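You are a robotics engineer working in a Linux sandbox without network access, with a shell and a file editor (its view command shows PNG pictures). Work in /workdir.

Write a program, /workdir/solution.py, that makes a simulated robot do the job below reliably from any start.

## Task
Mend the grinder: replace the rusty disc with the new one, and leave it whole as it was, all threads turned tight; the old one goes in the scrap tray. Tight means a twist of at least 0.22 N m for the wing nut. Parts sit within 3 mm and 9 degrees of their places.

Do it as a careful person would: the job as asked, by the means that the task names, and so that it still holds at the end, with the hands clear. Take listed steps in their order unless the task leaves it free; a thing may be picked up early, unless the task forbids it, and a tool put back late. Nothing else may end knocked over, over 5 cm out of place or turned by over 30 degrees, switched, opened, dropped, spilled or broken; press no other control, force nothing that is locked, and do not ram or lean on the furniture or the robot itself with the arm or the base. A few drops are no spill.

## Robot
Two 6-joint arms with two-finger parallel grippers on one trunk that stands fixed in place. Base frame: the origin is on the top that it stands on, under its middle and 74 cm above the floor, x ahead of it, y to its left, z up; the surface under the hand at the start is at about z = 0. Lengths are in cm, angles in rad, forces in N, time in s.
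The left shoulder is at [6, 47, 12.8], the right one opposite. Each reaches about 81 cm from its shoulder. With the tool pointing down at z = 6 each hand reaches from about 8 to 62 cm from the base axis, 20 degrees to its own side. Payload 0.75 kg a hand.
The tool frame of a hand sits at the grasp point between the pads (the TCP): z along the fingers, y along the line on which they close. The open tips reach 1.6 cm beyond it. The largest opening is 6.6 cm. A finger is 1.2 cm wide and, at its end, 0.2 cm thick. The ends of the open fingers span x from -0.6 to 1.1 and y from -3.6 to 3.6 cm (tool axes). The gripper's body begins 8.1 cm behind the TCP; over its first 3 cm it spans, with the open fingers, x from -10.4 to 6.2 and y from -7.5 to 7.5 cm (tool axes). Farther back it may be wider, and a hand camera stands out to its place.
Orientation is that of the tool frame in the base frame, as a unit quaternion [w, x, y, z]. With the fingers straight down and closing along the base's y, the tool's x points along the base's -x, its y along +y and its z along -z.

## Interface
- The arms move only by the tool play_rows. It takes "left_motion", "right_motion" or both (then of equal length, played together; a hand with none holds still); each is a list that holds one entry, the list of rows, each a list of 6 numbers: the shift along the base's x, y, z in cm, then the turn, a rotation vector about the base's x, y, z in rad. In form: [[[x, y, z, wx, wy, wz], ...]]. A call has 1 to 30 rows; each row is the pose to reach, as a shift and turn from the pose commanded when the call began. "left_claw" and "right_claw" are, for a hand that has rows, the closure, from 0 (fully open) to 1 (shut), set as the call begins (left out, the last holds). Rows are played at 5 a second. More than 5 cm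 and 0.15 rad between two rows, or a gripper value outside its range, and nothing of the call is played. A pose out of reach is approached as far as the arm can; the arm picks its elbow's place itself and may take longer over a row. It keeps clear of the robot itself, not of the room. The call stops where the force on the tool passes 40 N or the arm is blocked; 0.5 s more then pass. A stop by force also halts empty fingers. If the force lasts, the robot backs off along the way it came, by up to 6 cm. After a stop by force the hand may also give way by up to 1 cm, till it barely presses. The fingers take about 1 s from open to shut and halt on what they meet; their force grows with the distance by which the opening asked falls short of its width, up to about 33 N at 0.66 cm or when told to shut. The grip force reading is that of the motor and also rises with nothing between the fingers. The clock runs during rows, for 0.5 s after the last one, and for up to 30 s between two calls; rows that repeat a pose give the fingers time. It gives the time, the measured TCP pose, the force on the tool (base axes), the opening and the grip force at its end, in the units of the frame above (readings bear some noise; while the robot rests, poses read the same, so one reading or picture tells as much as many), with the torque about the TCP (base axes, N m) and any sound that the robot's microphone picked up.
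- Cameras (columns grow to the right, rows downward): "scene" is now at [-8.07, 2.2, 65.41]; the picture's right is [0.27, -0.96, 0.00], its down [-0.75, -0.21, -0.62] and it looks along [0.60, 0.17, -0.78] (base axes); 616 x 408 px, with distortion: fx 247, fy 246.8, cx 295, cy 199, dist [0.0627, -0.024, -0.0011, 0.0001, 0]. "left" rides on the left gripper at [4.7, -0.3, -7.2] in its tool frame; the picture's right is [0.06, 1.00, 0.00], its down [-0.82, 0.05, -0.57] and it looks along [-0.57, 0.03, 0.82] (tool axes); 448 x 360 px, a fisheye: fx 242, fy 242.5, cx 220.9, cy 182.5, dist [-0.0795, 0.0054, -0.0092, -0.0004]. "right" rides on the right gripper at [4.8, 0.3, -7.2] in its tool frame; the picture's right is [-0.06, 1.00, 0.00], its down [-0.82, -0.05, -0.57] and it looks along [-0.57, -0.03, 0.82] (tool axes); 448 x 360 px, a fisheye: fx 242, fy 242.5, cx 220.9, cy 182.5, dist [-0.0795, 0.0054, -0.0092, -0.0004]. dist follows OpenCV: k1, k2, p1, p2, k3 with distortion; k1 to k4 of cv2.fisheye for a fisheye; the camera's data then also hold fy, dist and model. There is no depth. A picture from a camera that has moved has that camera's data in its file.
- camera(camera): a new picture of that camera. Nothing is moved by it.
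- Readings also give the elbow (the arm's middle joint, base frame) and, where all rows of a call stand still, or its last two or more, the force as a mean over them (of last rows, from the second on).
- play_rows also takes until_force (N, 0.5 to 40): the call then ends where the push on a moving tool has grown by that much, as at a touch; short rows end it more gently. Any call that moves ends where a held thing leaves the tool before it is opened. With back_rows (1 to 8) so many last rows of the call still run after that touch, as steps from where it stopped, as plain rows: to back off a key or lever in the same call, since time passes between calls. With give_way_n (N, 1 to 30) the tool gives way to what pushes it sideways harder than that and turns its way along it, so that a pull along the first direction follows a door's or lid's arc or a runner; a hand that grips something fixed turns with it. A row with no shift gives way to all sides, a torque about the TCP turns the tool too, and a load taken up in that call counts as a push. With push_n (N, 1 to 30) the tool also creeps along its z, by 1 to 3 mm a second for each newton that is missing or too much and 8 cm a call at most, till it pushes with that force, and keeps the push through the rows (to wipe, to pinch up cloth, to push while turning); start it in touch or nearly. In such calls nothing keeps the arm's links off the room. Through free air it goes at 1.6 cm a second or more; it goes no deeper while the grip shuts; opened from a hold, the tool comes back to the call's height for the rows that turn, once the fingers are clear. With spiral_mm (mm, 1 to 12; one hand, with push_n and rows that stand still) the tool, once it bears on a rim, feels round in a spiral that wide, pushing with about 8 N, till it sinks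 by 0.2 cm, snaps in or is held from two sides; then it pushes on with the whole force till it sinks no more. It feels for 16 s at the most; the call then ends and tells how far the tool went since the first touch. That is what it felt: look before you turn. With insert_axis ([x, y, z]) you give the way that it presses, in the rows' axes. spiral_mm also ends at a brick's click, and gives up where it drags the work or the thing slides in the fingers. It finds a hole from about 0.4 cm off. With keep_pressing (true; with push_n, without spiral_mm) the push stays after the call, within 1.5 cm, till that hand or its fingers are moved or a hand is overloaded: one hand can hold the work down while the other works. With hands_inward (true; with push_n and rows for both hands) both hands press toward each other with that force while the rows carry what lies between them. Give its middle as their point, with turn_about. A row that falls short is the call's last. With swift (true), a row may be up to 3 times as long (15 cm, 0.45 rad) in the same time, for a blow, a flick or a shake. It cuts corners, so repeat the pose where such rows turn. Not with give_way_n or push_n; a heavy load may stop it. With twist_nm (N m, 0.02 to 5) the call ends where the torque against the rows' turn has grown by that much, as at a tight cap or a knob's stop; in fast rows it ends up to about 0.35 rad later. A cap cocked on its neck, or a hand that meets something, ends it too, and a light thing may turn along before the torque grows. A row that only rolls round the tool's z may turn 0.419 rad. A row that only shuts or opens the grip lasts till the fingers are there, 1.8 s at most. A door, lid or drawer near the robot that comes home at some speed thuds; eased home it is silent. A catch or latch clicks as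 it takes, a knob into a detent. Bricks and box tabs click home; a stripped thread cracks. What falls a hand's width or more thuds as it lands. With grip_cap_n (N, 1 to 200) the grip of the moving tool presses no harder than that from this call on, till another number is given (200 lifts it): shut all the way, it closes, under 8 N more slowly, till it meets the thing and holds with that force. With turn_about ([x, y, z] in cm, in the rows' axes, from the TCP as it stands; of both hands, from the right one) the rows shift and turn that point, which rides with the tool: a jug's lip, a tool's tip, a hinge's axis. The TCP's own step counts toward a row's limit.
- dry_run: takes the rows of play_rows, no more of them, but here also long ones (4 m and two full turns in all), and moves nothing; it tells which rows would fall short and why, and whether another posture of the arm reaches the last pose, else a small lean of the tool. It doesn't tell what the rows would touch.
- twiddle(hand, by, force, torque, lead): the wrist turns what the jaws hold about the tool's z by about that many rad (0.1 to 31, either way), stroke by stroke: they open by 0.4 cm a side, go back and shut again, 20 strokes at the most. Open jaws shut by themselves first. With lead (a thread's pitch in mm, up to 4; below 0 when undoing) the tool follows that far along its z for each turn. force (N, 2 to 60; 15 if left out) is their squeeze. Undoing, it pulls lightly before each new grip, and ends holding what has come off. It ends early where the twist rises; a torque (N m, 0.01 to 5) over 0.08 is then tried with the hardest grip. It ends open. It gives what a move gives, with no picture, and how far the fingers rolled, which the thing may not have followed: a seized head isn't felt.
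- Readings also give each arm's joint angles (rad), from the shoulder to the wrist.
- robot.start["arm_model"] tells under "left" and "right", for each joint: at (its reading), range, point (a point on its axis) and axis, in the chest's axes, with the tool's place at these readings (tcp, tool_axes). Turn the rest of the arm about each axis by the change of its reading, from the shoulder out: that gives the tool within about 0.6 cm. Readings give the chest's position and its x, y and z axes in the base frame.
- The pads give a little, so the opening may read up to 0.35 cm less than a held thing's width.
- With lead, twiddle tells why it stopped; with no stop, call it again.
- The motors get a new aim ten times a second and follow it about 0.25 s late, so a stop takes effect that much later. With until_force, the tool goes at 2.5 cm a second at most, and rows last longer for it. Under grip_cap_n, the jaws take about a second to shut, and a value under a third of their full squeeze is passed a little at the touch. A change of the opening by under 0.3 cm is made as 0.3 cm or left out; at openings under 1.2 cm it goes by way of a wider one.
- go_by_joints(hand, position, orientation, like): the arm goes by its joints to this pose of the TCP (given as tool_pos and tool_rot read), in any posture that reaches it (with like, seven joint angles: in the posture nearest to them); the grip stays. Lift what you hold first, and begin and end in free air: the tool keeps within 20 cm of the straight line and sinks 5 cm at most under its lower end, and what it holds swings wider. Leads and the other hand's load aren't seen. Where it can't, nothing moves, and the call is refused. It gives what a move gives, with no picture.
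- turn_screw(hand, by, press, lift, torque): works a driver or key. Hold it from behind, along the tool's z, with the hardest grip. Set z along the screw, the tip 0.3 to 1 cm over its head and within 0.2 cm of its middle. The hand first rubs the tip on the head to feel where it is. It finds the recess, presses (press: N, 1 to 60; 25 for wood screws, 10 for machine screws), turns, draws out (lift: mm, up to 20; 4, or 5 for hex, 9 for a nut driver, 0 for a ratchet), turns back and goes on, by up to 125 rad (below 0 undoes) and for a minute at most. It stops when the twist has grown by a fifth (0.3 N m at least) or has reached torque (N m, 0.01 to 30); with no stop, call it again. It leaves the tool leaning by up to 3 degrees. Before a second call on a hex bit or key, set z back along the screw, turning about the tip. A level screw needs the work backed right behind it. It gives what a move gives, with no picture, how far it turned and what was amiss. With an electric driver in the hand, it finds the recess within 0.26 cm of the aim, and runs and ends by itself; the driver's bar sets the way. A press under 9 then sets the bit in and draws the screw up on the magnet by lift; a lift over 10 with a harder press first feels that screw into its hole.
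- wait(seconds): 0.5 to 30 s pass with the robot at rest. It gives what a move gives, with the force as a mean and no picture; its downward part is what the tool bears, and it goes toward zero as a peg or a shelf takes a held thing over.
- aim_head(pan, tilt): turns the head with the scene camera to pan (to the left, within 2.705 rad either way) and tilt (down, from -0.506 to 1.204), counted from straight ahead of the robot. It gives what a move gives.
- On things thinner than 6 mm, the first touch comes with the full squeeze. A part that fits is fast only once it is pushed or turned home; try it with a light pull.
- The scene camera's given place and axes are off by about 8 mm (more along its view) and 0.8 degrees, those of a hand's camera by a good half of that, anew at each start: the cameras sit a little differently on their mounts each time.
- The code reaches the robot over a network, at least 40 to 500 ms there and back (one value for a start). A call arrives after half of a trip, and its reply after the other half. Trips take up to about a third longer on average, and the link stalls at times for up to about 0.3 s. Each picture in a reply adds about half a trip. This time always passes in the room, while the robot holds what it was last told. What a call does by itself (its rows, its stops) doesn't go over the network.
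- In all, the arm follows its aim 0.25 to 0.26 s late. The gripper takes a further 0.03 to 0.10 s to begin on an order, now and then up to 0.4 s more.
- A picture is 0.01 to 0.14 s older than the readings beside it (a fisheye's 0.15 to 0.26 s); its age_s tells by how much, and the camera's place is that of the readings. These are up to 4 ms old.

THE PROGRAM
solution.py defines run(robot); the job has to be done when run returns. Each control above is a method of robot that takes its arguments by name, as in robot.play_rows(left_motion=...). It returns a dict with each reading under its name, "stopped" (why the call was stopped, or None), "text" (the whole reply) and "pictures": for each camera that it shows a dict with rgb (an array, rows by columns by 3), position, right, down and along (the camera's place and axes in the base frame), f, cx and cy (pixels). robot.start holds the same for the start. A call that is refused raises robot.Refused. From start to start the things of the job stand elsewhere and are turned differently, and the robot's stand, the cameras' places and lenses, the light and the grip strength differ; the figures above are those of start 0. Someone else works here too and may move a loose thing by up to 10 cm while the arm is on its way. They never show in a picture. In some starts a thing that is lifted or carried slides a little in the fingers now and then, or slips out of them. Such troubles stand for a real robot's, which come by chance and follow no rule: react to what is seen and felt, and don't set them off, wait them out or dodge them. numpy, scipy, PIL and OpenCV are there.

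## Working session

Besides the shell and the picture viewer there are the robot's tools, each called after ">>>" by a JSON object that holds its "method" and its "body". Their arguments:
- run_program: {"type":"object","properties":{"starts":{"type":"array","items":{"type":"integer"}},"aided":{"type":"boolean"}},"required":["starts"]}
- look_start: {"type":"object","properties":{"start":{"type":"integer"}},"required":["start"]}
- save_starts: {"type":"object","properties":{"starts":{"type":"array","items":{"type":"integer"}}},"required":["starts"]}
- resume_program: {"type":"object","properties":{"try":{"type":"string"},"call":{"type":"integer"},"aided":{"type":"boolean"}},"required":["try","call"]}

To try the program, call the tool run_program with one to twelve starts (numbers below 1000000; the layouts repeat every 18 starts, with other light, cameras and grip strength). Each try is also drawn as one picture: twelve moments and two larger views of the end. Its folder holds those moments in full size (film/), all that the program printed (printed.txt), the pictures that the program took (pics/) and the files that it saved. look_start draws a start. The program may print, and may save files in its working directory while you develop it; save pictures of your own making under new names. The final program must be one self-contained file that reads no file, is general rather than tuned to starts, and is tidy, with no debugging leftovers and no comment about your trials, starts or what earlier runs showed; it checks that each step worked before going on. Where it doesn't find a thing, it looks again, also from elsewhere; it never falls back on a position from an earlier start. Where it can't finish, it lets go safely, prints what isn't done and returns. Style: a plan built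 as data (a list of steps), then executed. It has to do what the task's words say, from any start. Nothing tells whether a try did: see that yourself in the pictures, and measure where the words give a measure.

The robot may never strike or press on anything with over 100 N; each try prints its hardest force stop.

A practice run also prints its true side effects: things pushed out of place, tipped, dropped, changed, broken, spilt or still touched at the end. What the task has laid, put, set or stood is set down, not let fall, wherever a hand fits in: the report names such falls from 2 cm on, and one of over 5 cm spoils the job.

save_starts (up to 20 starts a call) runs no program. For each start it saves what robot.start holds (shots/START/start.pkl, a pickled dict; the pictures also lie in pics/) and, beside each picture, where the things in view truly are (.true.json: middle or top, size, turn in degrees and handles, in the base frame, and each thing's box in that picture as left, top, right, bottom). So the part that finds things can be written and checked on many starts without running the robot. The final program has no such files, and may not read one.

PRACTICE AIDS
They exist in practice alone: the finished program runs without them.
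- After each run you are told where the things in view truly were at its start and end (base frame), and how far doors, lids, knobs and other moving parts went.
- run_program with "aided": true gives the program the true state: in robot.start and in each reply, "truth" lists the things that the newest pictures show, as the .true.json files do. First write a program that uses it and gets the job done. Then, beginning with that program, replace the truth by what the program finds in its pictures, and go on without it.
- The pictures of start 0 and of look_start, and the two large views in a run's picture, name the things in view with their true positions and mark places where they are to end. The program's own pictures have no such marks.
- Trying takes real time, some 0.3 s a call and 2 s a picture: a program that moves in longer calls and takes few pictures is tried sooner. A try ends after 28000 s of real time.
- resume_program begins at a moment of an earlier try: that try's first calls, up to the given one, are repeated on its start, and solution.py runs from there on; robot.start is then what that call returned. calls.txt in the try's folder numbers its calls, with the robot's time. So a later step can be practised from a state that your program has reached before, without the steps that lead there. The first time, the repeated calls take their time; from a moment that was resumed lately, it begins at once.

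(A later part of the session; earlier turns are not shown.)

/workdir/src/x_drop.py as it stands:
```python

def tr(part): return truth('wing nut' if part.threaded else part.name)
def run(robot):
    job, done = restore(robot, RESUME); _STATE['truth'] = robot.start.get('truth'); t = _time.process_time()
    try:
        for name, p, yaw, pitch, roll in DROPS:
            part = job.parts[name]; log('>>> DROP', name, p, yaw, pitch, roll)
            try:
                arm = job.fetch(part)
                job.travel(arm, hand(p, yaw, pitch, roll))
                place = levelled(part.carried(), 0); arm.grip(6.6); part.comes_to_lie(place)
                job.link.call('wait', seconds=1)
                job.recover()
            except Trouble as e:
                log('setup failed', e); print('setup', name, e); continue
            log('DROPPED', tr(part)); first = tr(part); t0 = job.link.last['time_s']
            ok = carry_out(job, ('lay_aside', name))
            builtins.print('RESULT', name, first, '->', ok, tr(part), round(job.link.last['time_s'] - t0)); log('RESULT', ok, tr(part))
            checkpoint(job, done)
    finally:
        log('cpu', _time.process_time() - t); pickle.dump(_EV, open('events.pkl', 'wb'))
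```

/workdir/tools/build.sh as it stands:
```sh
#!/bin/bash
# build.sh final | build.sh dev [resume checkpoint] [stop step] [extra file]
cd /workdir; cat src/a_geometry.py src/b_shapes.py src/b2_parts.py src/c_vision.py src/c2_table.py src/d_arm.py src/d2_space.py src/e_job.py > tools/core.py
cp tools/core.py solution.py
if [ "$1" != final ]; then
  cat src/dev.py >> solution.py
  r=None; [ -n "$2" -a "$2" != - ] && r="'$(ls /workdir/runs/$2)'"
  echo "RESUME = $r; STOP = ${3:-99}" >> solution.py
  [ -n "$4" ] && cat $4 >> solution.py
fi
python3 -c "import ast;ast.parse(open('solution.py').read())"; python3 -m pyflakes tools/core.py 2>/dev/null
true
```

```bash
cd /workdir && cat src/d_arm.py
```

```text
# ---------------------------------------------------------------- the arms and their calibration

FULL_OPENING = 6.6
EVENLY = (1, 1, 0.7, 4, 4, 4)       # how much each shift and turn counts toward a miss


class Trouble(Exception):
    """A step did not work."""


class Belief:
    """Kalman filter over what the readings leave out, over the grinder's pose and over that of one loose thing.

    Each arm has six joint offsets, the sag of two joints, its camera's place on the mount and a
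    small local error that is forgotten as the arm moves on."""

    ARM = [0.012] * 3 + [0.045] * 3 + [1e-4] * 2 + [0.45, 0.45, 0.9] + [0.008] * 3 + [0.06] * 3 + [0.002] * 3
    SLOTS = {"grinder": slice(40, 46), "thing": slice(46, 52)}

    def __init__(self):
        self.P = spread(*self.ARM, *self.ARM, *[1] * 12)
        self.x = np.zeros(len(self.P))
        self.anchors = {slot: pose() for slot in self.SLOTS}

    def expect(self, slot, T, cov):
        """Starts afresh on the pose of the grinder or of the thing."""
        own = self.SLOTS[slot]
        self.x[own], self.P[own], self.P[:, own] = 0, 0, 0
        self.P[own, own], self.anchors[slot] = cov, T

    def place(self, slot, x=None):
        return moved(self.anchors[slot], (self.x if x is None else x)[self.SLOTS[slot]])

    def predict(self, model):
        """A pose that depends on the state, its derivative and its covariance."""
        T = model(self.x)
        J = np.stack([step_between(T, model(self.x + e)) * 1e6 for e in np.eye(len(self.x)) * 1e-6], 1)
        return T, J, J @ self.P @ J.T

    def update(self, model, fit):
        """Takes in a measured pose unless it contradicts what is known."""
        noise = 2 * fit.cov
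        start = self.x.copy()
        for _ in range(2):
            T, J, cov = self.predict(model)
            surprise = step_between(T, fit.T) + J @ (self.x - start)
            weight = np.linalg.inv(cov + noise)
            if surprise @ weight @ surprise > 60:
                self.x = start
                return False
            gain = self.P @ J.T @ weight
            self.x = start + gain @ surprise
        self.P -= gain @ (cov + noise) @ gain.T
        return True

    def as_seen(self, view, slot):
        return lambda x: inv(view.place(x)) @ self.place(slot, x)

    def take_in(self, view, slot, fit):
        """A fit of the grinder or the thing in a hand's picture tells on its place and on the camera's."""
        done = self.update(self.as_seen(view, slot), fit)
        view.T = view.place(self.x)
        return done

    def sight(self, view, slot, shape, spacing, least=GOOD):
        """Finds the grinder or the thing near where it is believed to be."""
        guess, _, cov = self.predict(self.as_seen(view, slot))
        fit = search(view, shape, guess, 3 * cov, spacing)
        return fit.is_good(least) and self.take_in(view, slot, fit)

    def unsettle(self, shift):
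        """The grinder stands loose: it may have been nudged by about so many cm."""
        own = self.SLOTS["grinder"]
        self.P[own, own] += spread(shift, shift, 0, 0, 0, shift / 8)

    def forget(self, first, share):
        local = slice(first + 14, first + 20)
        self.x[local] *= share
        self.P[local] *= share
        self.P[:, local] *= share
        self.P[local, local] += (1 - share * share) * spread(*self.ARM[14:])


class Arm:
    """One arm. Poses are true ones: the readings corrected by the belief.

    The joints are soft, so the command leads them by their sag and friction. Where the command stands
    (told) and how much a load adds to the sag are kept up to date by a small Kalman filter."""

    JOINTS = [0, 1, 3, 4, 5, 6]
    SAG = np.array([[5.3e-4, -2.1e-4], [0, 2.6e-4]])        # shoulder and elbow, in rad for each cm of their levers
    FRICTION = np.array([0, 2.5e-4, 1.7e-4, 0, 0, 0])

    def __init__(self, link, belief, side):
        self.link, self.belief, self.side = link, belief, side
        self.sign = 1 if side == "left" else -1
        self.first = 0 if side == "left" else len(Belief.ARM)
        model, chest = link.last["arm_model"][side], np.array(link.last["chest position"])
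        self.zero, self.limits, axes, points = (np.array(model[k], float)[self.JOINTS]
                                                for k in ("at", "range", "axis", "point"))
        self.axes, self.points = unit(axes), points + chest
        self.rest = pose(model["tcp"] + chest, orthonormal(model["tool_axes"]))
        self.mount = inv(self.read_pose()) @ View(link.last["pictures"][side]).T
        self.load, self.doubt = 0.0, spread(*[0.25] * 3, *[0.007] * 3, 0)
        self.told = self.command(self.posed())
        self.seen_at = self.joints()

    def reading(self, name):
        return self.link.last[f"{self.side}_{name}"]

    def joints(self):
        return np.array(self.reading("joint angles"))[self.JOINTS]

    def read_pose(self):
        w, x, y, z = self.reading("tool_rot")
        return pose(self.reading("tool_pos"), Rotation.from_quat([x, y, z, w]).as_matrix())

    def chain(self, q):
        """The tool's pose and Jacobian at these joint angles."""
        T, axes, points = pose(), [], []
        for axis, point, R in zip(self.axes, self.points, rot(self.axes * (q - self.zero)[:, None])):
            axes.append(T[:3, :3] @ axis)
            points.append(apply(T, point))
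            T = T @ pose(point - R @ point, R)
        T = T @ self.rest
        return T, np.vstack([np.cross(axes, T[:3, 3] - points).T, np.transpose(axes)])

    def correction(self, q, x):
        """Takes the pose read at joint angles q to the true one."""
        x = x[self.first:]
        read, J = self.chain(q)
        true = self.chain(q + x[:6] - np.r_[0, x[6:8] * J[2, 1:3], 0, 0, 0])[0]
        return shifted(true, x[14:20]) @ inv(read)

    def tool(self):
        return self.correction(self.joints(), self.belief.x) @ self.read_pose()

    def camera_mount(self, x=None):
        return moved(self.mount, (self.belief.x if x is None else x)[self.first + 8:self.first + 14])

    def solve(self, T, q, true=True):
        """Joint angles near q for a true (or a read) pose."""
        q = q.copy()
        for _ in range(40):
            now, J = self.chain(q)
            miss = gap(self.correction(q, self.belief.x) @ now if true else now, T)
            if norm(miss * [1, 1, 1, 30, 30, 30]) < 0.003:
                return q
            change = np.linalg.solve(J.T @ J + 1e-4 * np.eye(6), J.T @ miss)
            q += change / max(1, np.abs(change).max() / 0.3)
        return None

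    def posture(self, goal):
        """Joint angles for a true pose; None if it is out of reach."""
        q = self.joints()
        q[5] -= step_between(self.tool(), pose(R=goal[:3, :3]))[5] * self.sign
        q = self.solve(goal, q)
        if q is None:
            return None
        q[5] = wrap(q[5])
        return q if self.allows(q) else None

    def within_reach(self, goal):
        """The pose, drawn toward the shoulder if it lies a little too far out."""
        inward = unit((self.points[0] - goal[:3, 3]) * [1, 1, 0])
        nearer = (pose(inward * step) @ goal for step in range(8))
        return next((T for T in nearer if self.posture(T) is not None), goal)

    def sweep(self, start, end):
        """The poses that a glide from one pose to another passes; none if either is out of reach."""
        a, b = self.posture(start), self.posture(end)
        if a is None or b is None:
            return []
        count = math.ceil(max(norm(gap(start, end)[:3]) / 1.5, np.abs(b - a).max() / 0.15)) + 1
        return [pose(p, (self.correction(q, self.belief.x) @ self.chain(q)[0])[:3, :3])
                for p, q in zip(np.linspace(start[:3, 3], end[:3, 3], count), np.linspace(a, b, count))]

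    def allows(self, q):
        return q is not None and np.all((q > self.limits[:, 0] + 0.03) & (q < self.limits[:, 1] - 0.03))

    def spare_shoulder(self, q, shoulder):
        """The same place with the sticky shoulder left where it is, at the cost of a slight lean."""
        J, q = self.chain(q)[1][:3], q.copy()
        q[2:5] -= np.linalg.solve(J[:, 2:5], J[:, 1]) * (shoulder - q[1])
        q[1] = shoulder
        return q

    def posed(self):
        """The joint angles that give the pose read."""
        q = self.solve(self.read_pose(), self.joints(), true=False)
        return self.joints() if q is None else q

    def levers(self, q):
        return self.chain(q)[1][2] * [0, 1, 1, 0, 0, 0]

    def friction(self, q):
        return 0.0024 + self.FRICTION * np.abs(self.levers(q))

    def command(self, q, way=0):
        """The command that holds the joints at q, or draws them there from one way."""
        levers = self.levers(q)
        return q + np.r_[0, self.SAG @ levers[1:3], 0, 0, 0] + self.load * levers + way * self.friction(q)

    def learn(self, miss, noise, size):
        """Takes in by how much the joints overshot a move of that size through free air."""
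        T, J = self.chain(self.told)
        rates = np.c_[np.linalg.pinv(J, 1e-4) @ carry(pose(R=T[:3, :3])), -self.levers(self.told)]
        rates[:, :3] = rates[:, :3] @ T[:3, :3].T
        self.doubt += spread(*[0.03] * 3, *[0.001] * 3, 0) * (1 + 3 * min(size, 1))
        cov = rates @ self.doubt @ rates.T + spread(*noise)
        if miss @ np.linalg.solve(cov, miss) < 100:
            gain = self.doubt @ rates.T @ np.linalg.inv(cov)
            change = gain @ miss
            self.told, self.load = self.told + rates[:, :6] @ change[:6], self.load + change[6]
            self.doubt -= gain @ cov @ gain.T

    def play(self, path, claw=None, **options):
        """Commands one set of joint angles after the other, and keeps track of the command."""
        if claw is not None:
            options[f"{self.side}_claw"] = float(np.clip(claw, 0, 1))
        origin = self.chain(self.told)[0]
        options[f"{self.side}_motion"] = [[gap(origin, self.chain(q)[0]).tolist() for q in path]]
        reply = self.link.call("play_rows", **options)
        if not reply["stopped"] and "out of reach" not in reply["text"]:
            self.told = path[-1].copy()
            return reply
        row = re.search(r"row (\d+).*on the row's line", reply["stopped"] or "")
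        if row:
            before, after = [self.told, *path][min(int(row[1]), len(path)) - 1:][:2]
            J = self.chain(after)[1]
            way = J @ (after - before)
            self.told = before + (after - before) * (way @ J @ (self.posed() - before)) / (way @ way + 1e-6)
        else:
            self.told = self.posed()
        self.doubt += spread(*[0.4] * 3, *[0.01] * 3, 0)
        return reply

    def glide(self, goal, speed=2.5, free=True, **options):
        """One straight move, which is learnt from if it goes through free air; else the tool may end pressing."""
        end = self.posture(goal)
        if end is None:
            raise Trouble(f"the {self.side} hand cannot reach {np.round(goal[:3, 3], 1)}")
        start, read = self.posed(), self.read_pose()
        if abs(end[1] - start[1]) < 0.005:
            end = self.spare_shoulder(end, start[1])
        shift = self.chain(end)[0][:3, 3] - read[:3, 3]
        count = math.ceil(max(norm(shift) / speed, norm((end - start)[[0, 3, 4, 5]]) / 0.1, 1))
        last, path = start, []
        for t in np.arange(1, count + 1) / count:
            between = start + (end - start) * t
            q = self.solve(pose(read[:3, 3] + shift * t, self.chain(between)[0][:3, :3]), between, true=False)
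            q = q if self.allows(q) else between
            way, last = np.sign(q - last) * (np.abs(q - last) * count > 0.0012), q
            path.append(self.command(q, way))
        path = [(self.told + path[0]) / 2] * (norm(path[0] - self.told) > 0.06) + path
        path += [path[-1]] * 2 + [self.command(end)] * 2
        for first in range(-(-len(path) % 30), len(path), 30):
            reply = self.play(path[max(first, 0):first + 30], **options)
            if reply["stopped"]:
                return reply
        if free:
            now = self.posed()
            stuck = (now - start) * way < 0.001
            self.learn(now - end, np.hypot(0.0025, stuck * self.friction(end)), np.abs(end - start).max())
        return reply

    def move(self, goal, within=None, speed=2.5, weights=EVENLY):
        """Goes to a true pose through free air; with within, it corrects until it lies so many cm near."""
        for _ in range(1 if within is None else 8):
            if within is not None and norm(gap(self.tool(), goal) * weights) < within:
                return
            if self.glide(goal, speed)["stopped"]:
                raise Trouble(f"the {self.side} arm was stopped: {self.link.last['stopped']}")
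            if norm(gap(self.tool(), goal)[:3]) > 2.5:
                raise Trouble(f"something holds the {self.side} arm back")

    def bear(self, depth):
        """Sets the command so far below (or above) the place where the arm bears on nothing."""
        q = self.posed()
        aim = self.command(q) + np.linalg.pinv(self.chain(q)[1], 1e-4) @ [0, 0, -depth, 0, 0, 0]
        return self.play([*np.linspace(self.told, aim, 4)[1:], aim, aim])

    def comes_free(self):
        """Whether what the jaws hold follows a light upward pull."""
        start = self.tool()[2, 3]
        self.bear(-0.5)
        if self.tool()[2, 3] - start > 0.15:
            return True
        self.bear(0)
        return False

    def wound(self):
        """The wrist's commanded roll, anticlockwise from above."""
        return self.sign * self.told[5]

    def roll(self, angle, **options):
        """Turns the wrist alone, anticlockwise from above; tells whether it was stopped."""
        end = self.told + np.r_[np.zeros(5), self.sign * angle]
        return self.play(np.linspace(self.told, end, math.ceil(abs(angle) / 0.3) + 1)[1:], **options)["stopped"]

    def grip(self, opening):
        """Opens the jaws to so many cm, or shuts them on a load that is yet to be felt; gives the opening."""
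        self.play([self.told], claw=1 - opening / FULL_OPENING, grip_cap_n=200 if opening else 30)
        self.doubt[6], self.doubt[:, 6] = 0, 0
        self.load, self.doubt[6, 6] = (0.0, 0.0) if opening else (self.load, 2.5e-4 ** 2)
        return self.reading("opening")

    def look(self):
        """A new picture from the hand's camera, whose place as a function of the state is view.place."""
        view = View(self.link.call("camera", camera=self.side)["pictures"][self.side])
        q, read = self.joints(), self.read_pose()
        self.belief.forget(self.first, math.exp(-norm((q - self.seen_at) * [4, 4, 4, 2, 2, 0.5]) - 0.03))
        self.seen_at = q
        view.place = lambda x: self.correction(q, x) @ read @ self.camera_mount(x)
        view.T = view.place(self.belief.x)
        view.finger_marks, covers = fingers(max(self.reading("opening"), 0))
        view.hiding = [(covers, inv(self.camera_mount()))]
        return view

    def check_mount(self, view):
        """Finds the camera's place on the hand from the empty fingers in its picture."""
        def model(x):
            return inv(self.camera_mount(x))
        guess, _, cov = self.belief.predict(model)
        covers, view.hiding = view.hiding[0][0], []
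        fit = search(view, view.finger_marks, guess, 2 * cov + spread(*[0.05] * 3, *[0.004] * 3))
        fit.cov = fit.cov + spread(*[0.02] * 3, *[0.002] * 3)
        done = fit.score > 0.45 and self.belief.update(model, fit)
        view.T, view.hiding = view.place(self.belief.x), [(covers, model(self.belief.x))]
        return done


class Link:
    """The robot, with its newest readings."""

    def __init__(self, robot):
        self.robot, self.last = robot, robot.start

    def call(self, name, **arguments):
        try:
            reply = getattr(self.robot, name)(**arguments)
        except self.robot.Refused as refusal:
            raise Trouble(f"{name} was refused: {refusal}") from refusal
        if "time_s" in reply:
            self.last = reply
        return reply
```

```bash
cd /workdir && cat src/a_geometry.py src/b_shapes.py src/b2_parts.py
```

```text
import itertools
import math
import re

import cv2
import numpy as np
from scipy.spatial.transform import Rotation

PI = math.pi


# ---------------------------------------------------------------- rigid motions (cm, rad)

def rot(vector):
    return Rotation.from_rotvec(vector).as_matrix()


def rotvec(R):
    return Rotation.from_matrix(R).as_rotvec()


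def pose(p=(0, 0, 0), R=np.eye(3)):
    T = np.eye(4)
    T[:3, :3], T[:3, 3] = R, p
    return T


def spin(angle):
    return pose(R=rot([0, 0, angle]))


def up(height):
    return pose((0, 0, height))


def inv(T):
    return pose(-T[:3, :3].T @ T[:3, 3], T[:3, :3].T)


def apply(T, points):
    return np.asarray(points, float) @ T[:3, :3].T + T[:3, 3]


def unit(v):
    return v / (np.linalg.norm(v, axis=-1, keepdims=True) + 1e-12)


def orthonormal(axes):
    u, _, v = np.linalg.svd(np.array(axes, float).T)
    return u @ v


def moved(T, step):
    """T shifted and turned by a 6-vector along its own axes."""
    return T @ pose(step[:3], rot(step[3:]))


def step_between(A, B):
    D = inv(A) @ B
    return np.r_[D[:3, 3], rotvec(D[:3, :3])]


def gap(A, B):
    """Shift and turn from A to B along the base's axes."""
    return np.r_[B[:3, 3] - A[:3, 3], rotvec(B[:3, :3] @ A[:3, :3].T)]


def shifted(T, step):
    return pose(T[:3, 3] + step[:3], rot(step[3:]) @ T[:3, :3])


def carry(T):
    """Takes a small step along a frame's axes to the same step along its parent's axes."""
    R, (x, y, z) = T[:3, :3], T[:3, 3]
    return np.block([[R, np.array([[0, -z, y], [z, 0, -x], [-y, x, 0]]) @ R], [np.zeros((3, 3)), R]])


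def spread(*sigmas):
    return np.diag(np.square(sigmas))


def heading(T):
    return math.atan2(-T[0, 1], T[1, 1])


def lean(T):
    return math.acos(np.clip(T[2, 2], -1, 1))


def levelled(T, z=None):
    return pose((T[0, 3], T[1, 3], T[2, 3] if z is None else z)) @ spin(heading(T))


def apart(A, B):
    return norm(A[:2, 3] - B[:2, 3])


def matches(A, B, across, along, tilt):
    """Whether two poses agree so well, however they are turned about their z."""
    D = inv(A) @ B
    return norm(D[:2, 3]) < across and abs(D[2, 3]) < along and lean(D) < tilt


def wrap(angle, period=2 * PI):
    return (angle + period / 2) % period - period / 2


def norm(v):
    return float(np.linalg.norm(v))


DOWN = pose(R=np.diag([-1.0, 1.0, -1.0]))


# ---------------------------------------------------------------- shapes of the parts

def ring(radius, z, sides=24, y=0.0, phase=0.0):
    a = np.arange(sides) * 2 * PI / sides + phase
    return np.c_[radius * np.cos(a), y + radius * np.sin(a), np.full(sides, float(z))]


def rod(radius, z0, z1, sides=24, y=0.0, top=None, phase=0.0):
    return ring(radius, z0, sides, y, phase), ring(top or radius, z1, sides, y, phase)


def level_rod(radius, x0, x1, z, top=None):
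    return tuple(p[:, [2, 0, 1]] for p in rod(radius, x0, x1, 32, z, top))


def block(x0, x1, y0, y1, z0, z1):
    return tuple(np.array([[x0, y0, z], [x1, y0, z], [x1, y1, z], [x0, y1, z]], float) for z in (z0, z1))


class Shape:
    """A body made of convex prisms, with lines marked on its faces; covers only hide things."""

    def __init__(self, solids=(), marks=(), covers=()):
        self.solids, self.marks, self.covers = list(solids), list(marks), list(covers)
        self.hulls, ends, faces = [], [], []
        for k, (a, b) in enumerate(self.solids + self.covers):
            a1, b1 = np.roll(a, -1, 0), np.roll(b, -1, 0)
            corners = np.vstack([a, b])
            middle = corners.mean(0)
            sides = unit(np.cross(b1 - a, b - a1))
            sides *= np.sign(np.sum(sides * (a - middle), 1))[:, None]
            cap = unit(np.cross(a, a1).sum(0))
            cap *= np.sign(cap @ (a.mean(0) - middle))
            normals = np.vstack([sides, cap, -cap])
            reach = np.linalg.norm(corners - middle, axis=1).max()
            self.hulls.append((normals, (corners @ normals.T).max(0), middle, reach))
            if k < len(self.solids):
                caps = np.tile(cap, (len(a), 1))
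                ends += [np.stack(e, 1) for e in ((a, a1), (b, b1), (a1, b1))]
                faces += [np.stack([sides, f], 1) for f in (caps, -caps, np.roll(sides, -1, 0))]
        creases = [np.sum(f[:, 0] * f[:, 1], 1) < 0.75 for f in faces]
        for line, normal in self.marks:
            count = len(line) if len(line) > 2 else 1
            ends.append(np.stack([line, np.roll(line, -1, 0)], 1)[:count])
            faces.append(np.tile(np.asarray(normal, float), (count, 2, 1)))
            creases.append(np.ones(count, bool))
        if ends:
            self.ends, self.faces, self.creases = map(np.concatenate, (ends, faces, creases))

    @staticmethod
    def joined(members, hiding=()):
        def at(prisms, T):
            return [(apply(T, a), apply(T, b)) for a, b in prisms]
        return Shape([p for s, T in members for p in at(s.solids, T)],
                     [(apply(T, line), T[:3, :3] @ n) for s, T in members for line, n in s.marks],
                     [p for s, T in members for p in at(s.covers, T)]
                     + [p for s, T in hiding for p in at(s.solids + s.covers, T)])

    def hides(self, eye, points, margin=-0.02):
        hidden = np.zeros(len(points), bool)
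        sight = eye - points
        for normals, offsets, middle, reach in self.hulls:
            t = np.clip(np.sum((middle - points) * sight, 1) / np.sum(sight * sight, 1), 0, 1)
            near = np.linalg.norm(points + sight * t[:, None] - middle, axis=1) < reach + 2 * abs(margin)
            k = np.flatnonzero(near & ~hidden)
            if len(k):
                rate = sight[k] @ normals.T
                rate[np.abs(rate) < 1e-9] = 1e-9
                t = (offsets + margin - points[k] @ normals.T) / rate
                enter, leave = np.where(rate < 0, t, 0).max(1), np.where(rate > 0, t, 1).min(1)
                hidden[k[np.maximum(enter, 0) < np.minimum(leave, 1)]] = True
        return hidden

    def clearance(self, points):
        """About how far the nearest of the points stays outside."""
        return min((points @ normals.T - offsets).max(1).min() for normals, offsets, _, _ in self.hulls)

    def points(self):
        """Points all along its edges."""
        return np.unique(np.round(np.linspace(self.ends[:, 0], self.ends[:, 1], 12).reshape(-1, 3) * 4) / 4, axis=0)

    def resting(self, R):
        """Its pose when it is turned by R and rests on the level z = 0 with its middle over the origin."""
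        corners = self.ends.reshape(-1, 3) @ R.T
        low, high = corners.min(0), corners.max(0)
        return pose(-np.r_[(low + high)[:2] / 2, low[2]], R)

    def outline(self, eye, spacing):
        """Evenly spaced points and tangents on the edges that show from eye."""
        sight = eye - self.ends.mean(1)
        facing = np.einsum("eij,ej->ei", self.faces, sight) > 0
        shown = (facing[:, 0] != facing[:, 1]) | (facing[:, 0] & self.creases)
        start, run, sight = self.ends[shown, 0], np.diff(self.ends[shown], axis=1)[:, 0], sight[shown]
        length = np.linalg.norm(np.cross(run, sight), axis=1) / np.sum(sight * sight, 1) / spacing
        total = np.cumsum(length)
        at = np.arange(0.5, length.sum())
        k = np.searchsorted(total, at)
        points = start[k] + run[k] * (1 - (total[k] - at) / length[k])[:, None]
        clear = ~self.hides(eye, points)
        return points[clear], unit(run[k])[clear]


def fingers(opening):
    """The two fingers in the tool frame; their free edges are the marks."""
    marks, covers = [], []
    for side in (1, -1):
        def at(*points):
            return np.array([[x, side * (opening / 2 + y), z] for x, y, z in points])
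        for line in (((0.62, 0, TIP), (0.03, 0, TIP)),
                     ((0.857, 0.271, 1.4), (1.543, 1.747, -2.0)),
                     ((-0.240, 0.023, 1.4), (-1.549, 0.388, -2.2))):
            marks.append((at(*line), (0, 0, -1)))
        tip = at((0.78, 0.03, TIP), (0.78, 0.15, TIP), (-0.13, 0.15, TIP), (-0.13, 0.03, TIP))
        root = at((2.15, 0.7, -5.4), (2.15, 3.15, -5.4), (-2.65, 3.15, -5.4), (-2.65, 0.78, -5.4))
        covers.append((tip, root))
        covers.append(tuple(at((2.3, 1.0, z), (2.3, 6, z), (0, 6, z), (0, 1.0, z)) for z in (-3.3, -6)))
    return Shape(marks=marks), Shape(covers=covers)
TIP = 1.6                       # the fingertips lie this far beyond the TCP
STUD_Y, STUD_TOP = 6.2, 17.2    # in the grinder's frame: z up its shaft, y along the yoke, x to the hopper
SHAFT_TOP = 15.1
UPWARD = (0, 0, 1)


def square(half, z):
    return ring(half * math.sqrt(2), z, 4, phase=PI / 4)


def post(y):
    return [rod(0.75, 11.62, 15.3, 16, y), rod(0.3, 15.3, 16.95, 12, y), rod(0.3, 16.95, STUD_TOP, 12, y, 0.19)]


def rib(angle):
    return tuple(apply(spin(angle), face) for face in block(1.3, 3.82, -0.11, 0.11, 0.52, 0.8))


def wing(side):
    profile = np.array([(0.6, 0.1), (1.25, 0.41), (1.78, 1.26), (1.63, 1.9), (1.33, 2.02), (0.9, 1.8), (0.6, 0.87)])
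    return tuple(np.c_[np.full(len(profile), x), profile * [side, 1]] for x in (-0.18, 0.18))


FRAME = Shape([block(-6.96, 6.91, -7.96, 7.96, 0, 3.07), rod(2.36, 3.07, 11.36), rod(4.17, 11.36, 12.2, 32),
               block(-0.87, 0.87, -7.05, 7.05, 10.75, 11.62), *post(STUD_Y), *post(-STUD_Y),
               (square(0.51, 12.2), square(0.51, 14.85)), (square(0.51, 14.85), square(0.35, SHAFT_TOP)),
               level_rod(1.18, -8.68, 0, 6.95), block(-9.33, -8.68, -2.3, 2.3, 3.85, 9.64),
               block(-15.4, -14.47, -1.68, 1.68, 7.24, 7.79),
               level_rod(1.27, 2.1, 7.4, 7.59, 4.06), level_rod(4.06, 7.4, 9.75, 7.59, 4.17)])
DISC = Shape([rod(4.18, 0, 0.52, 32), rod(1.34, 0.52, 2.02), *(rib(k * PI / 4) for k in (1, 3, 5, 7))],
             [(square(0.523, 2.02), UPWARD)])
COLLAR = Shape([rod(1.36, 0, 0.98)], [(ring(0.738, 0.98), UPWARD)])
YOKE = Shape([block(-1.085, 1.085, -7.4, 7.4, 0, 1.0), rod(0.985, 1.0, 1.77), rod(1.045, 2.09, 2.94)],
             [(ring(0.36, 1.0, 12, y), UPWARD) for y in (STUD_Y, -STUD_Y)])
NUT = Shape([rod(0.7, 0, 0.92, 16), wing(1), wing(-1)], [(ring(0.32, 0.92, 12), UPWARD)])
TRAY = Shape(marks=[(np.vstack([apply(spin(k * PI / 2), ring(1.5, 2.2, 12)[:4] + [6, 6, 0]) for k in range(4)]), UPWARD)])
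ROBOT = Shape([rod(6, 0, 12, 12), rod(3.5, 12, 45, 12),
               *(tuple(face + [6, 0, 0] for face in rod(11, 0, 22, 12, y)) for y in (47, -47))])
```

```bash
cd /workdir && cat src/c_vision.py src/c2_table.py src/dev.py
```

```text
# ---------------------------------------------------------------- fitting shapes to pictures

EDGE = 0.035                    # brightness step that counts as half an edge
GOOD = 0.4                      # share of its outline by which a shape counts as found


class View:
    """A picture with its lens; T is where the camera is taken to be."""

    def __init__(self, picture):
        self.rgb = np.asarray(picture["rgb"])
        self.T = pose(picture["position"], orthonormal([picture[k] for k in ("right", "down", "along")]))
        self.focal = np.array([picture["f"], picture.get("fy", picture["f"])])
        self.centre = np.array([picture["cx"], picture["cy"]])
        self.dist = np.array(picture["dist"], float)
        self.fisheye = picture["model"] == "fisheye"
        height, width = self.rgb.shape[:2]
        self.size = np.array([width, height])
        self.pixels = np.stack(np.meshgrid(np.arange(width), np.arange(height)), -1)
        self.valid = np.zeros((height, width), bool)
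        self.valid[2:-2, 2:-2] = True
        if self.fisheye:
            self.valid &= np.linalg.norm((self.pixels - self.centre) / self.focal, axis=2) < 0.93
        image = self.rgb.astype(np.float32)
        self.image = cv2.GaussianBlur(image * float(0.6 / np.percentile(image[self.valid], 85)), (0, 0), 0.6)
        self.hiding = []
        self._edge_maps = None

    def project(self, X):
        k = self.dist
        if self.fisheye:
            r = np.hypot(X[..., 0], X[..., 1]) + 1e-12
            t = np.arctan2(r, X[..., 2])
            s = np.minimum(t * t, 1.7)
            m = X[..., :2] * (t * (1 + s * (k[0] + s * (k[1] + s * (k[2] + s * k[3])))) / r)[..., None]
        else:
            x, y = X[..., 0] / X[..., 2], X[..., 1] / X[..., 2]
            r2 = x * x + y * y
            s = np.minimum(r2, 2.5)
            g = 1 + s * (k[0] + s * (k[1] + s * k[4]))
            m = np.stack([x * g + 2 * k[2] * x * y + k[3] * (r2 + 2 * x * x),
                          y * g + 2 * k[3] * x * y + k[2] * (r2 + 2 * y * y)], -1)
        return m * self.focal + self.centre

    def index(self, uv):
        i = np.clip(np.round(uv), 0, self.size - 1).astype(int)
        return i[..., 1], i[..., 0]

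    def shows(self, X):
        """Which points (camera frame) lie in the picture, unhidden."""
        shown = self.valid[self.index(self.project(X))] & (X[:, 2] > 0.3 * np.linalg.norm(X, axis=1))
        for shape, T in self.hiding:
            back = inv(T)
            shown[shown] = ~shape.hides(back[:3, 3], apply(back, X[shown]), 0.1)
        return shown

    def outline(self, shape, T, spacing):
        """Points of the shape's visible edges, their pixels and their normals in the picture."""
        points, tangents = shape.outline(inv(T)[:3, 3], spacing)
        X = apply(T, points)
        uv = self.project(X)
        along = unit(self.project(X + 0.01 * tangents @ T[:3, :3].T) - uv)
        shown = self.shows(X)
        return points[shown], uv[shown], (along[:, ::-1] * [1, -1])[shown]

    def edges_across(self, uv, normals, reach):
        """Offsets and strengths of the four clearest edges along each normal."""
        offsets = np.arange(-reach - 1, reach + 1.01, 0.5)
        profile = 0
        for side in (-1.2, 0, 1.2):
            at = uv + side * normals[:, ::-1] * [1, -1]
            grid = (at[:, None] + normals[:, None] * offsets[:, None]).astype(np.float32)
            profile = profile + cv2.remap(self.image, grid, None, cv2.INTER_CUBIC,
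                                          borderMode=cv2.BORDER_REPLICATE) / 3
        slope = np.linalg.norm(profile[:, 2:] - profile[:, :-2], axis=2)
        a, b, c = slope[:, :-2], slope[:, 1:-1], slope[:, 2:]
        peaks = np.where((b >= a) & (b > c), b, 0)
        where = offsets[2:-2] + 0.25 * (a - c) / np.minimum(a - 2 * b + c, -1e-6)
        best = np.argsort(-peaks, 1)[:, :4]
        power = np.take_along_axis(peaks, best, 1) ** 2
        return np.where(power > 0, np.take_along_axis(where, best, 1), 0), power / (power + EDGE ** 2)

    def edge_maps(self):
        """Edge strength for each of twelve directions, coarsely and finely blurred."""
        if self._edge_maps is None:
            gx, gy = (cv2.Sobel(self.image, cv2.CV_32F, *d) / 8 for d in ((1, 0), (0, 1)))
            xx, xy, yy = (gx * gx).sum(2), (gx * gy).sum(2), (gy * gy).sum(2)
            power = xx + yy + 1e-9
            maps = []
            for a in np.arange(12) * PI / 12:
                c, s = math.cos(a), math.sin(a)
                share = (c * c * xx + 2 * c * s * xy + s * s * yy) / power
                maps.append((share ** 4 * power / (power + EDGE ** 2) * self.valid).astype(np.float32))
            self._edge_maps = [np.stack([cv2.GaussianBlur(cv2.dilate(m, disk(grow)), (0, 0), blur) for m in maps])
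                               for grow, blur in ((5, 2.5), (3, 1.2))]
        return self._edge_maps


def disk(size):
    return cv2.getStructuringElement(cv2.MORPH_ELLIPSE, (size, size))


class Fit:
    """A pose in the camera frame, its covariance, and the share of the outline found in the picture."""

    def __init__(self, T, cov, score=0.0, count=0, strain=0.0):
        self.T, self.cov, self.score, self.count, self.strain = T, cov, score, count, strain

    def is_good(self, least=GOOD):
        return self.score > least and self.count > 40

    def merit(self):
        return self.score * self.count / (self.count + 15) - 0.003 * self.strain


def edge_rates(view, T, points, normals):
    X = apply(T, points)
    uv = view.project(X)
    g = np.stack([np.sum((view.project(X + 0.01 * T[:3, k]) - uv) * normals, 1) * 100 for k in range(3)], 1)
    return np.c_[g, np.cross(points, g)]


def refine(view, shape, T, guess, cov, spacing=0.01, reaches=(5, 3, 2)):
    """Draws the shape's outline from T onto the nearest edges, held to the guess by cov."""
    stiffness = np.linalg.inv(cov)
    for reach in reaches:
        points, uv, normals = view.outline(shape, T, spacing)
        if len(points) < 12:
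            return Fit(T, cov)
        offsets, strength = view.edges_across(uv, normals, reach)
        J, pull, step = edge_rates(view, T, points, normals), step_between(guess, T), np.zeros(6)
        for width in np.geomspace(max(reach / 2, 0.7), max(reach / 6, 0.5), 6):
            w = strength * np.exp(-0.5 * ((offsets - (J @ step)[:, None]) / width) ** 2)
            total = w.sum(1) + 1e-9
            weight = total / (total + 0.25) / (1 + width * width)
            H = J.T @ (J * weight[:, None]) + stiffness
            step = np.linalg.solve(H, J.T @ (weight * (w * offsets).sum(1) / total) - stiffness @ pull)
        T = moved(T, step)
    found = (strength * np.exp(-0.5 * ((offsets - (J @ step)[:, None]) / 0.7) ** 2)).max(1)
    pull = step_between(guess, T)
    return Fit(T, np.linalg.inv(H), found.mean(), len(points), pull @ stiffness @ pull)


def search(view, shape, guess, cov, spacing=0.01, tries=2500, finalists=4):
    """The best pose of the shape within cov of the guess, by a random search and refinement."""
    points, _, normals = view.outline(shape, guess, spacing)
    if len(points) < 12:
        return Fit(guess, cov)
    rng = np.random.default_rng(0)
    pick = rng.permutation(len(points))[:200]
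    points, normals = points[pick], normals[pick]
    bins = np.round(np.arctan2(normals[:, 1], normals[:, 0]) / PI * 12).astype(int) % 12
    root = np.linalg.cholesky(cov)
    J = edge_rates(view, guess, points, normals) @ root
    metric = J.T @ J / len(points)

    def scores(Z, maps):
        steps = Z @ root.T
        X = apply(guess, points @ rot(steps[:, 3:]).transpose(0, 2, 1) + steps[:, None, :3])
        return maps[(bins, *view.index(view.project(X)))].mean(1) - 0.002 * np.sum(Z * Z, 1)

    coarse, fine = view.edge_maps()
    Z = rng.normal(size=(tries, 6))
    Z = np.vstack([np.zeros(6), Z[np.argsort(-scores(Z, coarse))[:31]]])
    for maps, pixels in ((coarse, 5), (coarse, 3), (coarse, 2.5), (fine, 2), (fine, 1.5), (fine, 1)):
        jitter = np.linalg.cholesky(np.linalg.inv(6 * metric / pixels ** 2 + 4 * np.eye(6)))
        brood = Z[:, None] + rng.normal(size=(len(Z), 20, 6)) @ jitter.T
        brood[:, 0] = Z
        score = scores(brood.reshape(-1, 6), maps).reshape(len(Z), -1)
        Z = brood[np.arange(len(Z)), score.argmax(1)]
    chosen = []
    for z in Z[np.argsort(-score.max(1))]:
        if len(chosen) < finalists and all((z - y) @ metric @ (z - y) > 1 for y in chosen):
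            chosen.append(z)
    return max((refine(view, shape, moved(guess, root @ z), guess, cov, spacing) for z in chosen), key=Fit.merit)


# ---------------------------------------------------------------- colours on the table

CELL = 0.25
GRID = np.stack(np.meshgrid(np.arange(-4, 60, CELL), np.arange(-46, 46, CELL), indexing="ij"), -1)

# Lower and upper bounds of log(red / green), log(blue / green) and log(brightness), less those of the table.
STEEL = (-0.55, 0.17, -0.75), (-0.1, 0.8, 2)
BRASS = (-0.4, -3, -1.2), (0.35, -0.2, 2)
RED = (0.27, 0.0, -1.5), (3, 0.5, 0.3)
RUST = (0.09, -0.1, -1.4), (0.45, 0.35, -0.2)
GREEN = (-3, -0.3, -2), (-0.5, 0.35, 1)
WHITE = (-0.6, 0.12, 0.1), (-0.05, 0.9, 3)


def overhead(view, height):
    """The picture's colours on a level plane, cell by cell, against the table's; NaN where it is hidden."""
    level = np.log(cv2.GaussianBlur(view.rgb.astype(np.float32), (0, 0), 0.6) + 4)
    tints = np.stack([level[..., 0] - level[..., 1], level[..., 2] - level[..., 1], level.mean(2)], -1)
    wooden = view.valid & (tints[..., 0] > 0.1) & (tints[..., 1] < -0.12) & (tints[..., 2] > 3.8)
    tints -= np.median(tints[wooden if wooden.any() else view.valid], 0)
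    X = apply(inv(view.T) @ up(height), np.pad(GRID, ((0, 0), (0, 0), (0, 1))))
    cells = cv2.remap(tints, view.project(X).astype(np.float32), None, cv2.INTER_LINEAR)
    cells[~view.shows(X.reshape(-1, 3)).reshape(X.shape[:2])] = np.nan
    return cells


def blobs(view, colour, height):
    """The cells of each patch of a colour."""
    cells = overhead(view, height)
    mask = np.all((cells > colour[0]) & (cells < colour[1]), -1)
    count, labels = cv2.connectedComponents(cv2.dilate(mask.astype(np.uint8), disk(11)))
    return [GRID[mask & (labels == k)] for k in range(1, count)]


def patches(view, colour, height, area):
    """Poses on the table under the patches of a colour that cover about so many square cm, y along each."""
    found = []
    for points in blobs(view, colour, height):
        if 0.3 < len(points) * CELL ** 2 / area < 3:
            x, y = np.linalg.eigh(np.cov(points.T))[1][:, 1]
            found.append(pose((*points.mean(0), 0)) @ spin(math.atan2(-x, y)))
    return found


def leaflets(view):
    """Large white patches, as cards that stand on their near edge and lean back."""
    cards = []
    for points in blobs(view, WHITE, 0):
        if len(points) * CELL ** 2 > 75:
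            foot = np.pad(cv2.convexHull(points.astype(np.float32))[:, 0], ((0, 0), (0, 1))).astype(float)
            cards.append((foot, foot + [8, 0, 27]))
    return Shape(cards)


def room_on_table(view):
    """For each cell, the distance to the nearest one that is not seen to be bare table."""
    cells = overhead(view, 0)
    seen = np.isfinite(cells[..., 0])
    red, blue, light = np.moveaxis(np.nan_to_num(cells), 2, 0)

    def near(values, reach):
        return cv2.GaussianBlur(values, (0, 0), reach / CELL)
    bare = seen & (np.abs(near(red, 0.6)) < 0.09) & (np.abs(near(blue, 0.6)) < 0.11) & (near(light, 0.6) > -0.8)
    bare &= near(red - 0.2 * light, 1.3) > -0.07
    return cv2.distanceTransform(np.pad(bare, 1).astype(np.uint8), cv2.DIST_L2, 5)[1:-1, 1:-1] * CELL


# ================= development only =================
import pickle, time as _time, os
np.set_printoptions(precision=2, suppress=True, linewidth=220)
_LOG = open('log.txt', 'w'); _EV = []; _STATE = {'n': 0, 'pic': 0, 'truth': None}
import builtins
def log(*a): builtins.print(*a, file=_LOG, flush=True)
def f2(v): return '[' + ' '.join('%.2f' % x for x in np.ravel(v)) + ']'
def fpose(T): return f2(T[:3, 3]) + ' lean %.1f hd %.0f' % (np.degrees(lean(T)) if T[2, 2] > 0 else 180 - np.degrees(lean(T)), np.degrees(heading(T)))
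def truth(name):
    t = _STATE['truth'] or []
    t = t['things'] if isinstance(t, dict) else t
    return [(x['centre'], x['yaw'], x['tilt']) for x in t if x['name'] == name]
_call = Link.call
def _logged(self, name, **a):
    r = _call(self, name, **a); _STATE['n'] += 1
    if 'truth' in r: _STATE['truth'] = r['truth']
    if name == 'camera':
        _STATE['pic'] = _STATE['n']; _EV.append(dict(kind='pic', n=_STATE['n'], pic=r['pictures'][a['camera']], cam=a['camera'], truth=r.get('truth'), last={k: v for k, v in self.last.items() if k not in ('pictures', 'text', 'truth', 'arm_model')}))
        log('#%d camera %s' % (_STATE['n'], a['camera']))
    else:
        side = 'left' if 'left_motion' in a or a.get('hand') == 'left' else 'right'
        opts = {k: (round(v, 2) if isinstance(v, float) else v) for k, v in a.items() if 'motion' not in k}
        rows = a.get(side + '_motion', [[[0] * 6]])[0]
        extra = {k: v for k, v in r.items() if not k.startswith(('left_', 'right_', 'chest', 'head', 'stopped', 'stops')) and 'allow' not in k and k not in ('truth', 'text', 'pictures', 'time_s')}
        arm = _STATE.get(side)
        log('#%d t%.0f %s %s n%d %s %s ->' % (_STATE['n'], r.get('time_s', 0), name[:4], side[0], len(rows), f2(rows[-1]), opts or ''), fpose(arm.tool()) if arm else '',
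            'F', f2(r.get(side + '_mean force', r[side + '_contact_force'])), 'Tz', r[side + '_ft_torque'][2], 'op', r[side + '_opening'], 'gf', r[side + '_finger_force'], r['stopped'] or '', extra or '')
    return r
Link.call = _logged
_ainit = Arm.__init__
def _arm_init(self, link, belief, side):
    _ainit(self, link, belief, side); _STATE[side] = self
Arm.__init__ = _arm_init
_play = Arm.play
def _arm_play(self, path, claw=None, **o):
    before = self.told.copy(); r = _play(self, path, claw, **o)
    _EV.append(dict(kind='play', n=_STATE['n'], side=self.side, before=before, path=np.array(path), told=self.told.copy(), posed=self.posed(), joints=self.joints(), read=self.read_pose(), tool=self.tool(), load=self.load, stopped=r['stopped'], force=self.reading('contact_force'), torque=self.reading('ft_torque'), opening=self.reading('opening'), truth=r.get('truth')))
    return r
Arm.play = _arm_play
_search = search
def _name(shape): return next((k for k, v in globals().items() if v is shape), 'fingers' if not shape.solids else 'joined')
def search(view, shape, guess, cov, *a, **k):
    f = _search(view, shape, guess, cov, *a, **k); _note(view, shape, guess, cov, f); return f
def _note(view, shape, guess, cov, f, tag='fit'):
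    log('   ' + tag + ' %s score %.2f n %d strain %.1f step %s sd %s' % (_name(shape), f.score, f.count, f.strain, f2(step_between(guess, f.T) * [1, 1, 1, 57, 57, 57]), f2(np.sqrt(np.diag(f.cov)) * [1, 1, 1, 57, 57, 57])), fpose(view.T @ f.T) if shape.solids or shape is TRAY else '')
    _EV.append(dict(kind='fit', n=_STATE['pic'], name=_name(shape), T=f.T, guess=guess, cov=cov, score=f.score, camT=view.T, shape=(shape.solids, shape.marks, shape.covers), hiding=[((s.solids, s.marks, s.covers), T) for s, T in view.hiding]))
_upd = Belief.update
def _update(self, model, fit):
    ok = _upd(self, model, fit)
    if not ok: log('   UPDATE REJECTED')
    return ok
Belief.update = _update
def checkpoint(job, k):
    robot, job.link.robot = job.link.robot, None
    last = job.link.last; job.link.last = {a: v for a, v in last.items() if a != 'pictures'}
    pickle.dump((k, _dump(job)), open('cp_%03d.pkl' % _STATE['n'], 'wb')); job.link.robot, job.link.last = robot, last
    log('=== checkpoint after step', k, 'call', _STATE['n'])
import io, types
class _P(pickle.Pickler):
    def persistent_id(self, o):
        if isinstance(o, (type, types.FunctionType, Shape)):
            if isinstance(o, Shape):
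                n = _name(o)
                return n if n in globals() else None
            if globals().get(o.__name__) is o and o.__module__ == __name__: return o.__name__
class _U(pickle.Unpickler):
    def persistent_load(self, n): return globals()[n]
def _dump(o):
    f = io.BytesIO(); _P(f).dump(o); return f.getvalue()
def restore(robot, path):
    k, data = pickle.load(open(path, 'rb')); job = _U(io.BytesIO(data)).load(); job.link.robot = robot
    _STATE['n'] = int(path[-7:-4])
    for a in job.arms.values(): _STATE[a.side] = a
    return job, k
import builtins
def print(*a):
    builtins.print(*a); log('!!!' if not str(a[0]).startswith(('The ', 'done')) else '***', *a)
    if not str(a[0]).startswith(('The ', 'done')): log('    truth', [(x['name'], x['centre'], x['yaw'], x['tilt']) for x in (_STATE['truth']['things'] if isinstance(_STATE['truth'], dict) else _STATE['truth'] or []) if x['name'] in str(a[0]).replace('left nut', 'wing nut').replace('right nut', 'wing nut')])
def _wrap(name):
    f = getattr(Job, name)
    def g(self, *a, **k):
        log('> %s %s' % (name, ' '.join(x.name if isinstance(x, Thing) else x if isinstance(x, str) else '' for x in a)))
        r = f(self, *a, **k)
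        if name in ('bring_over', 'sits_right', 'free_spot', 'let_go', 'take', 'start_thread', 'regrip', 'screw_on', 'tighten'):
            part = next((x for x in a if isinstance(x, Part)), None) or self.parts[a[0]]
            log('< %s' % name, fpose(r) if isinstance(r, np.ndarray) else r if not isinstance(r, (View, Arm)) else '', truth('wing nut' if part.threaded else part.name), truth('masa grinder'))
        return r
    setattr(Job, name, g)
for _n in 'travel reach_for take pick_up choose_grip find make_out regrip unscrew free_spot let_go set_down bring_over sits_right start_thread screw_on tighten recover'.split(): _wrap(_n)
_bf = Thing.best_fit
def _best_fit(self, view, place, cov, lie=pose()):
    global search
    keep, search = search, _search
    try: f = _bf(self, view, place, cov, lie)
    finally: search = keep
    _note(view, self.shape, inv(view.T) @ place @ lie, cov, f, 'best(%s%.0f at %s)' % ('T' if cov is TUMBLED else 'F', np.degrees(lean(lie)), f2(place[:3, 3]))); return f
Thing.best_fit = _best_fit
def run(robot):
    _STATE['truth'] = robot.start.get('truth'); t = _time.process_time()
    for k, p in robot.start.get('pictures', {}).items(): _EV.append(dict(kind='pic', n=0, pic=p, cam=k))
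    try:
        job, done = restore(robot, RESUME) if RESUME else (Job(robot), -1)
        for k, step in enumerate(PLAN):
            if k > done:
                log('>>>', *step)
                if not carry_out(job, step):
                    print('FAILED', *step)
                    for g in GIVING_UP: carry_out(job, g)
                    break
                checkpoint(job, k)
                if k == STOP: break
        else: print('done', job.link.last['time_s'])
    finally:
        log('cpu', _time.process_time() - t)
        if 'left' in _STATE:
            b = _STATE['left'].belief; log('belief', f2(b.x[:20] * np.r_[[57] * 6, 1e4, 1e4, 1, 1, 1, 57, 57, 57, 1, 1, 1, 57, 57, 57]), f2(b.x[20:40] * np.r_[[57] * 6, 1e4, 1e4, 1, 1, 1, 57, 57, 57, 1, 1, 1, 57, 57, 57]), fpose(b.place('grinder')))
        pickle.dump(_EV, open('events.pkl', 'wb'))
```

```bash
cd /workdir && cat > tools/drop.sh <<'E'
#!/bin/bash
# drop.sh checkpoint 'python list'
cd /workdir; (echo "DROPS = $2"; cat src/x_drop.py) > /tmp/drops.py; tools/build.sh dev $1 99 /tmp/drops.py
E
chmod +x tools/drop.sh; tools/drop.sh 030_start35/cp_226.pkl '[("brass collar",(26,-22,5),0,-1.1,0),("right nut",(24,-18,5),0,-1.1,0),("red yoke",(24,22,5),0,-1.1,0)]'; ls runs/030_start35 | head -40
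```

```text
calls.txt
cp_005.pkl
cp_012.pkl
cp_020.pkl
cp_094.pkl
cp_176.pkl
cp_198.pkl
cp_226.pkl
cp_249.pkl
cp_282.pkl
cp_314.pkl
cp_342.pkl
cp_436.pkl
cp_527.pkl
cp_529.pkl
events.pkl
film
film.png
log.txt
pics
printed.txt
solution.py
```

>>> {"method": "resume_program", "body": {"try": "030_start35", "call": 226, "aided": true}}

```text
start 35: the program ran to its end; ended at 704 s after 122 calls; force stops 0; side effects: none; picture: runs/031_start35/film.png
truly, at the start (base frame, cm): new disc middle [34.2, -18.8, 1.9], turned -10.0 degrees; brass collar middle [22.8, 1.0, 14.7], turned -90.0 degrees; red yoke middle [22.8, 1.0, 16.8], turned -90.0 degrees; wing nut middle [22.8, 7.2, 17.3], turned -90.0 degrees; wing nut middle [22.8, -5.2, 17.3], turned -90.0 degrees; rusty disc middle [22.8, 1.0, 13.2], turned -90.0 degrees; mill scrap top [29.4, 31.6, 0.4], turned -108.0 degrees; masa grinder middle [20.0, 1.0, 8.6], turned -90.0 degrees; spares board middle [30.5, -20.4, 0.5], turned -59.0 degrees; scrap tray middle [29.4, 31.6, 1.1], turned -108.0 degrees; masa grinder leaflet middle [55.2, 40.7, 13.3], turned -92.0 degrees
truly, at the end (base frame, cm): new disc middle [34.2, -18.8, 1.9], turned -10.0 degrees; brass collar middle [21.8, -17.0, 1.0], turned 178.0 degrees; red yoke middle [11.4, 18.2, 1.5], turned 1.0 degrees; wing nut middle [27.3, 17.4, 1.0], turned -21.0 degrees; wing nut middle [12.8, -15.5, 1.0], turned 1.0 degrees; rusty disc middle [22.8, 1.0, 13.2], turned -90.0 degrees; mill scrap top [29.4, 31.6, 0.4], turned -108.0 degrees; masa grinder middle [20.0, 1.0, 8.6], turned -90.0 degrees; scrap tray middle [29.4, 31.6, 1.1], turned -108.0 degrees; spares board middle [30.5, -20.4, 0.5], turned -59.0 degrees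; pink t-shirt middle [58.6, -37.6, 3.3], its own corners (two of the hem, then the upper outer ends) [[49.3, -39.8, 0.6], [57.9, -41.7, 0.2], [66.4, -44.7, 0.2], [54.7, -28.3, 0.1]], the middle of its top edge [67.5, -34.1, 1.5], 22% lying open
RESULT brass collar [([28.3, -21.9, 1.4], 177.0, 0)] -> True [([21.8, -17.0, 1.0], 178.0, 25)] 33
RESULT right nut [([27.3, 17.4, 1.0], -21.0, 0), ([25.9, -17.5, 1.9], 3.0, 0)] -> True [([27.3, 17.4, 1.0], -21.0, 0), ([12.8, -15.5, 1.0], 1.0, 0)] 47
RESULT red yoke [([25.4, 21.5, 1.5], -19.0, 0)] -> True [([11.4, 18.2, 1.5], 1.0, 0)] 42
```

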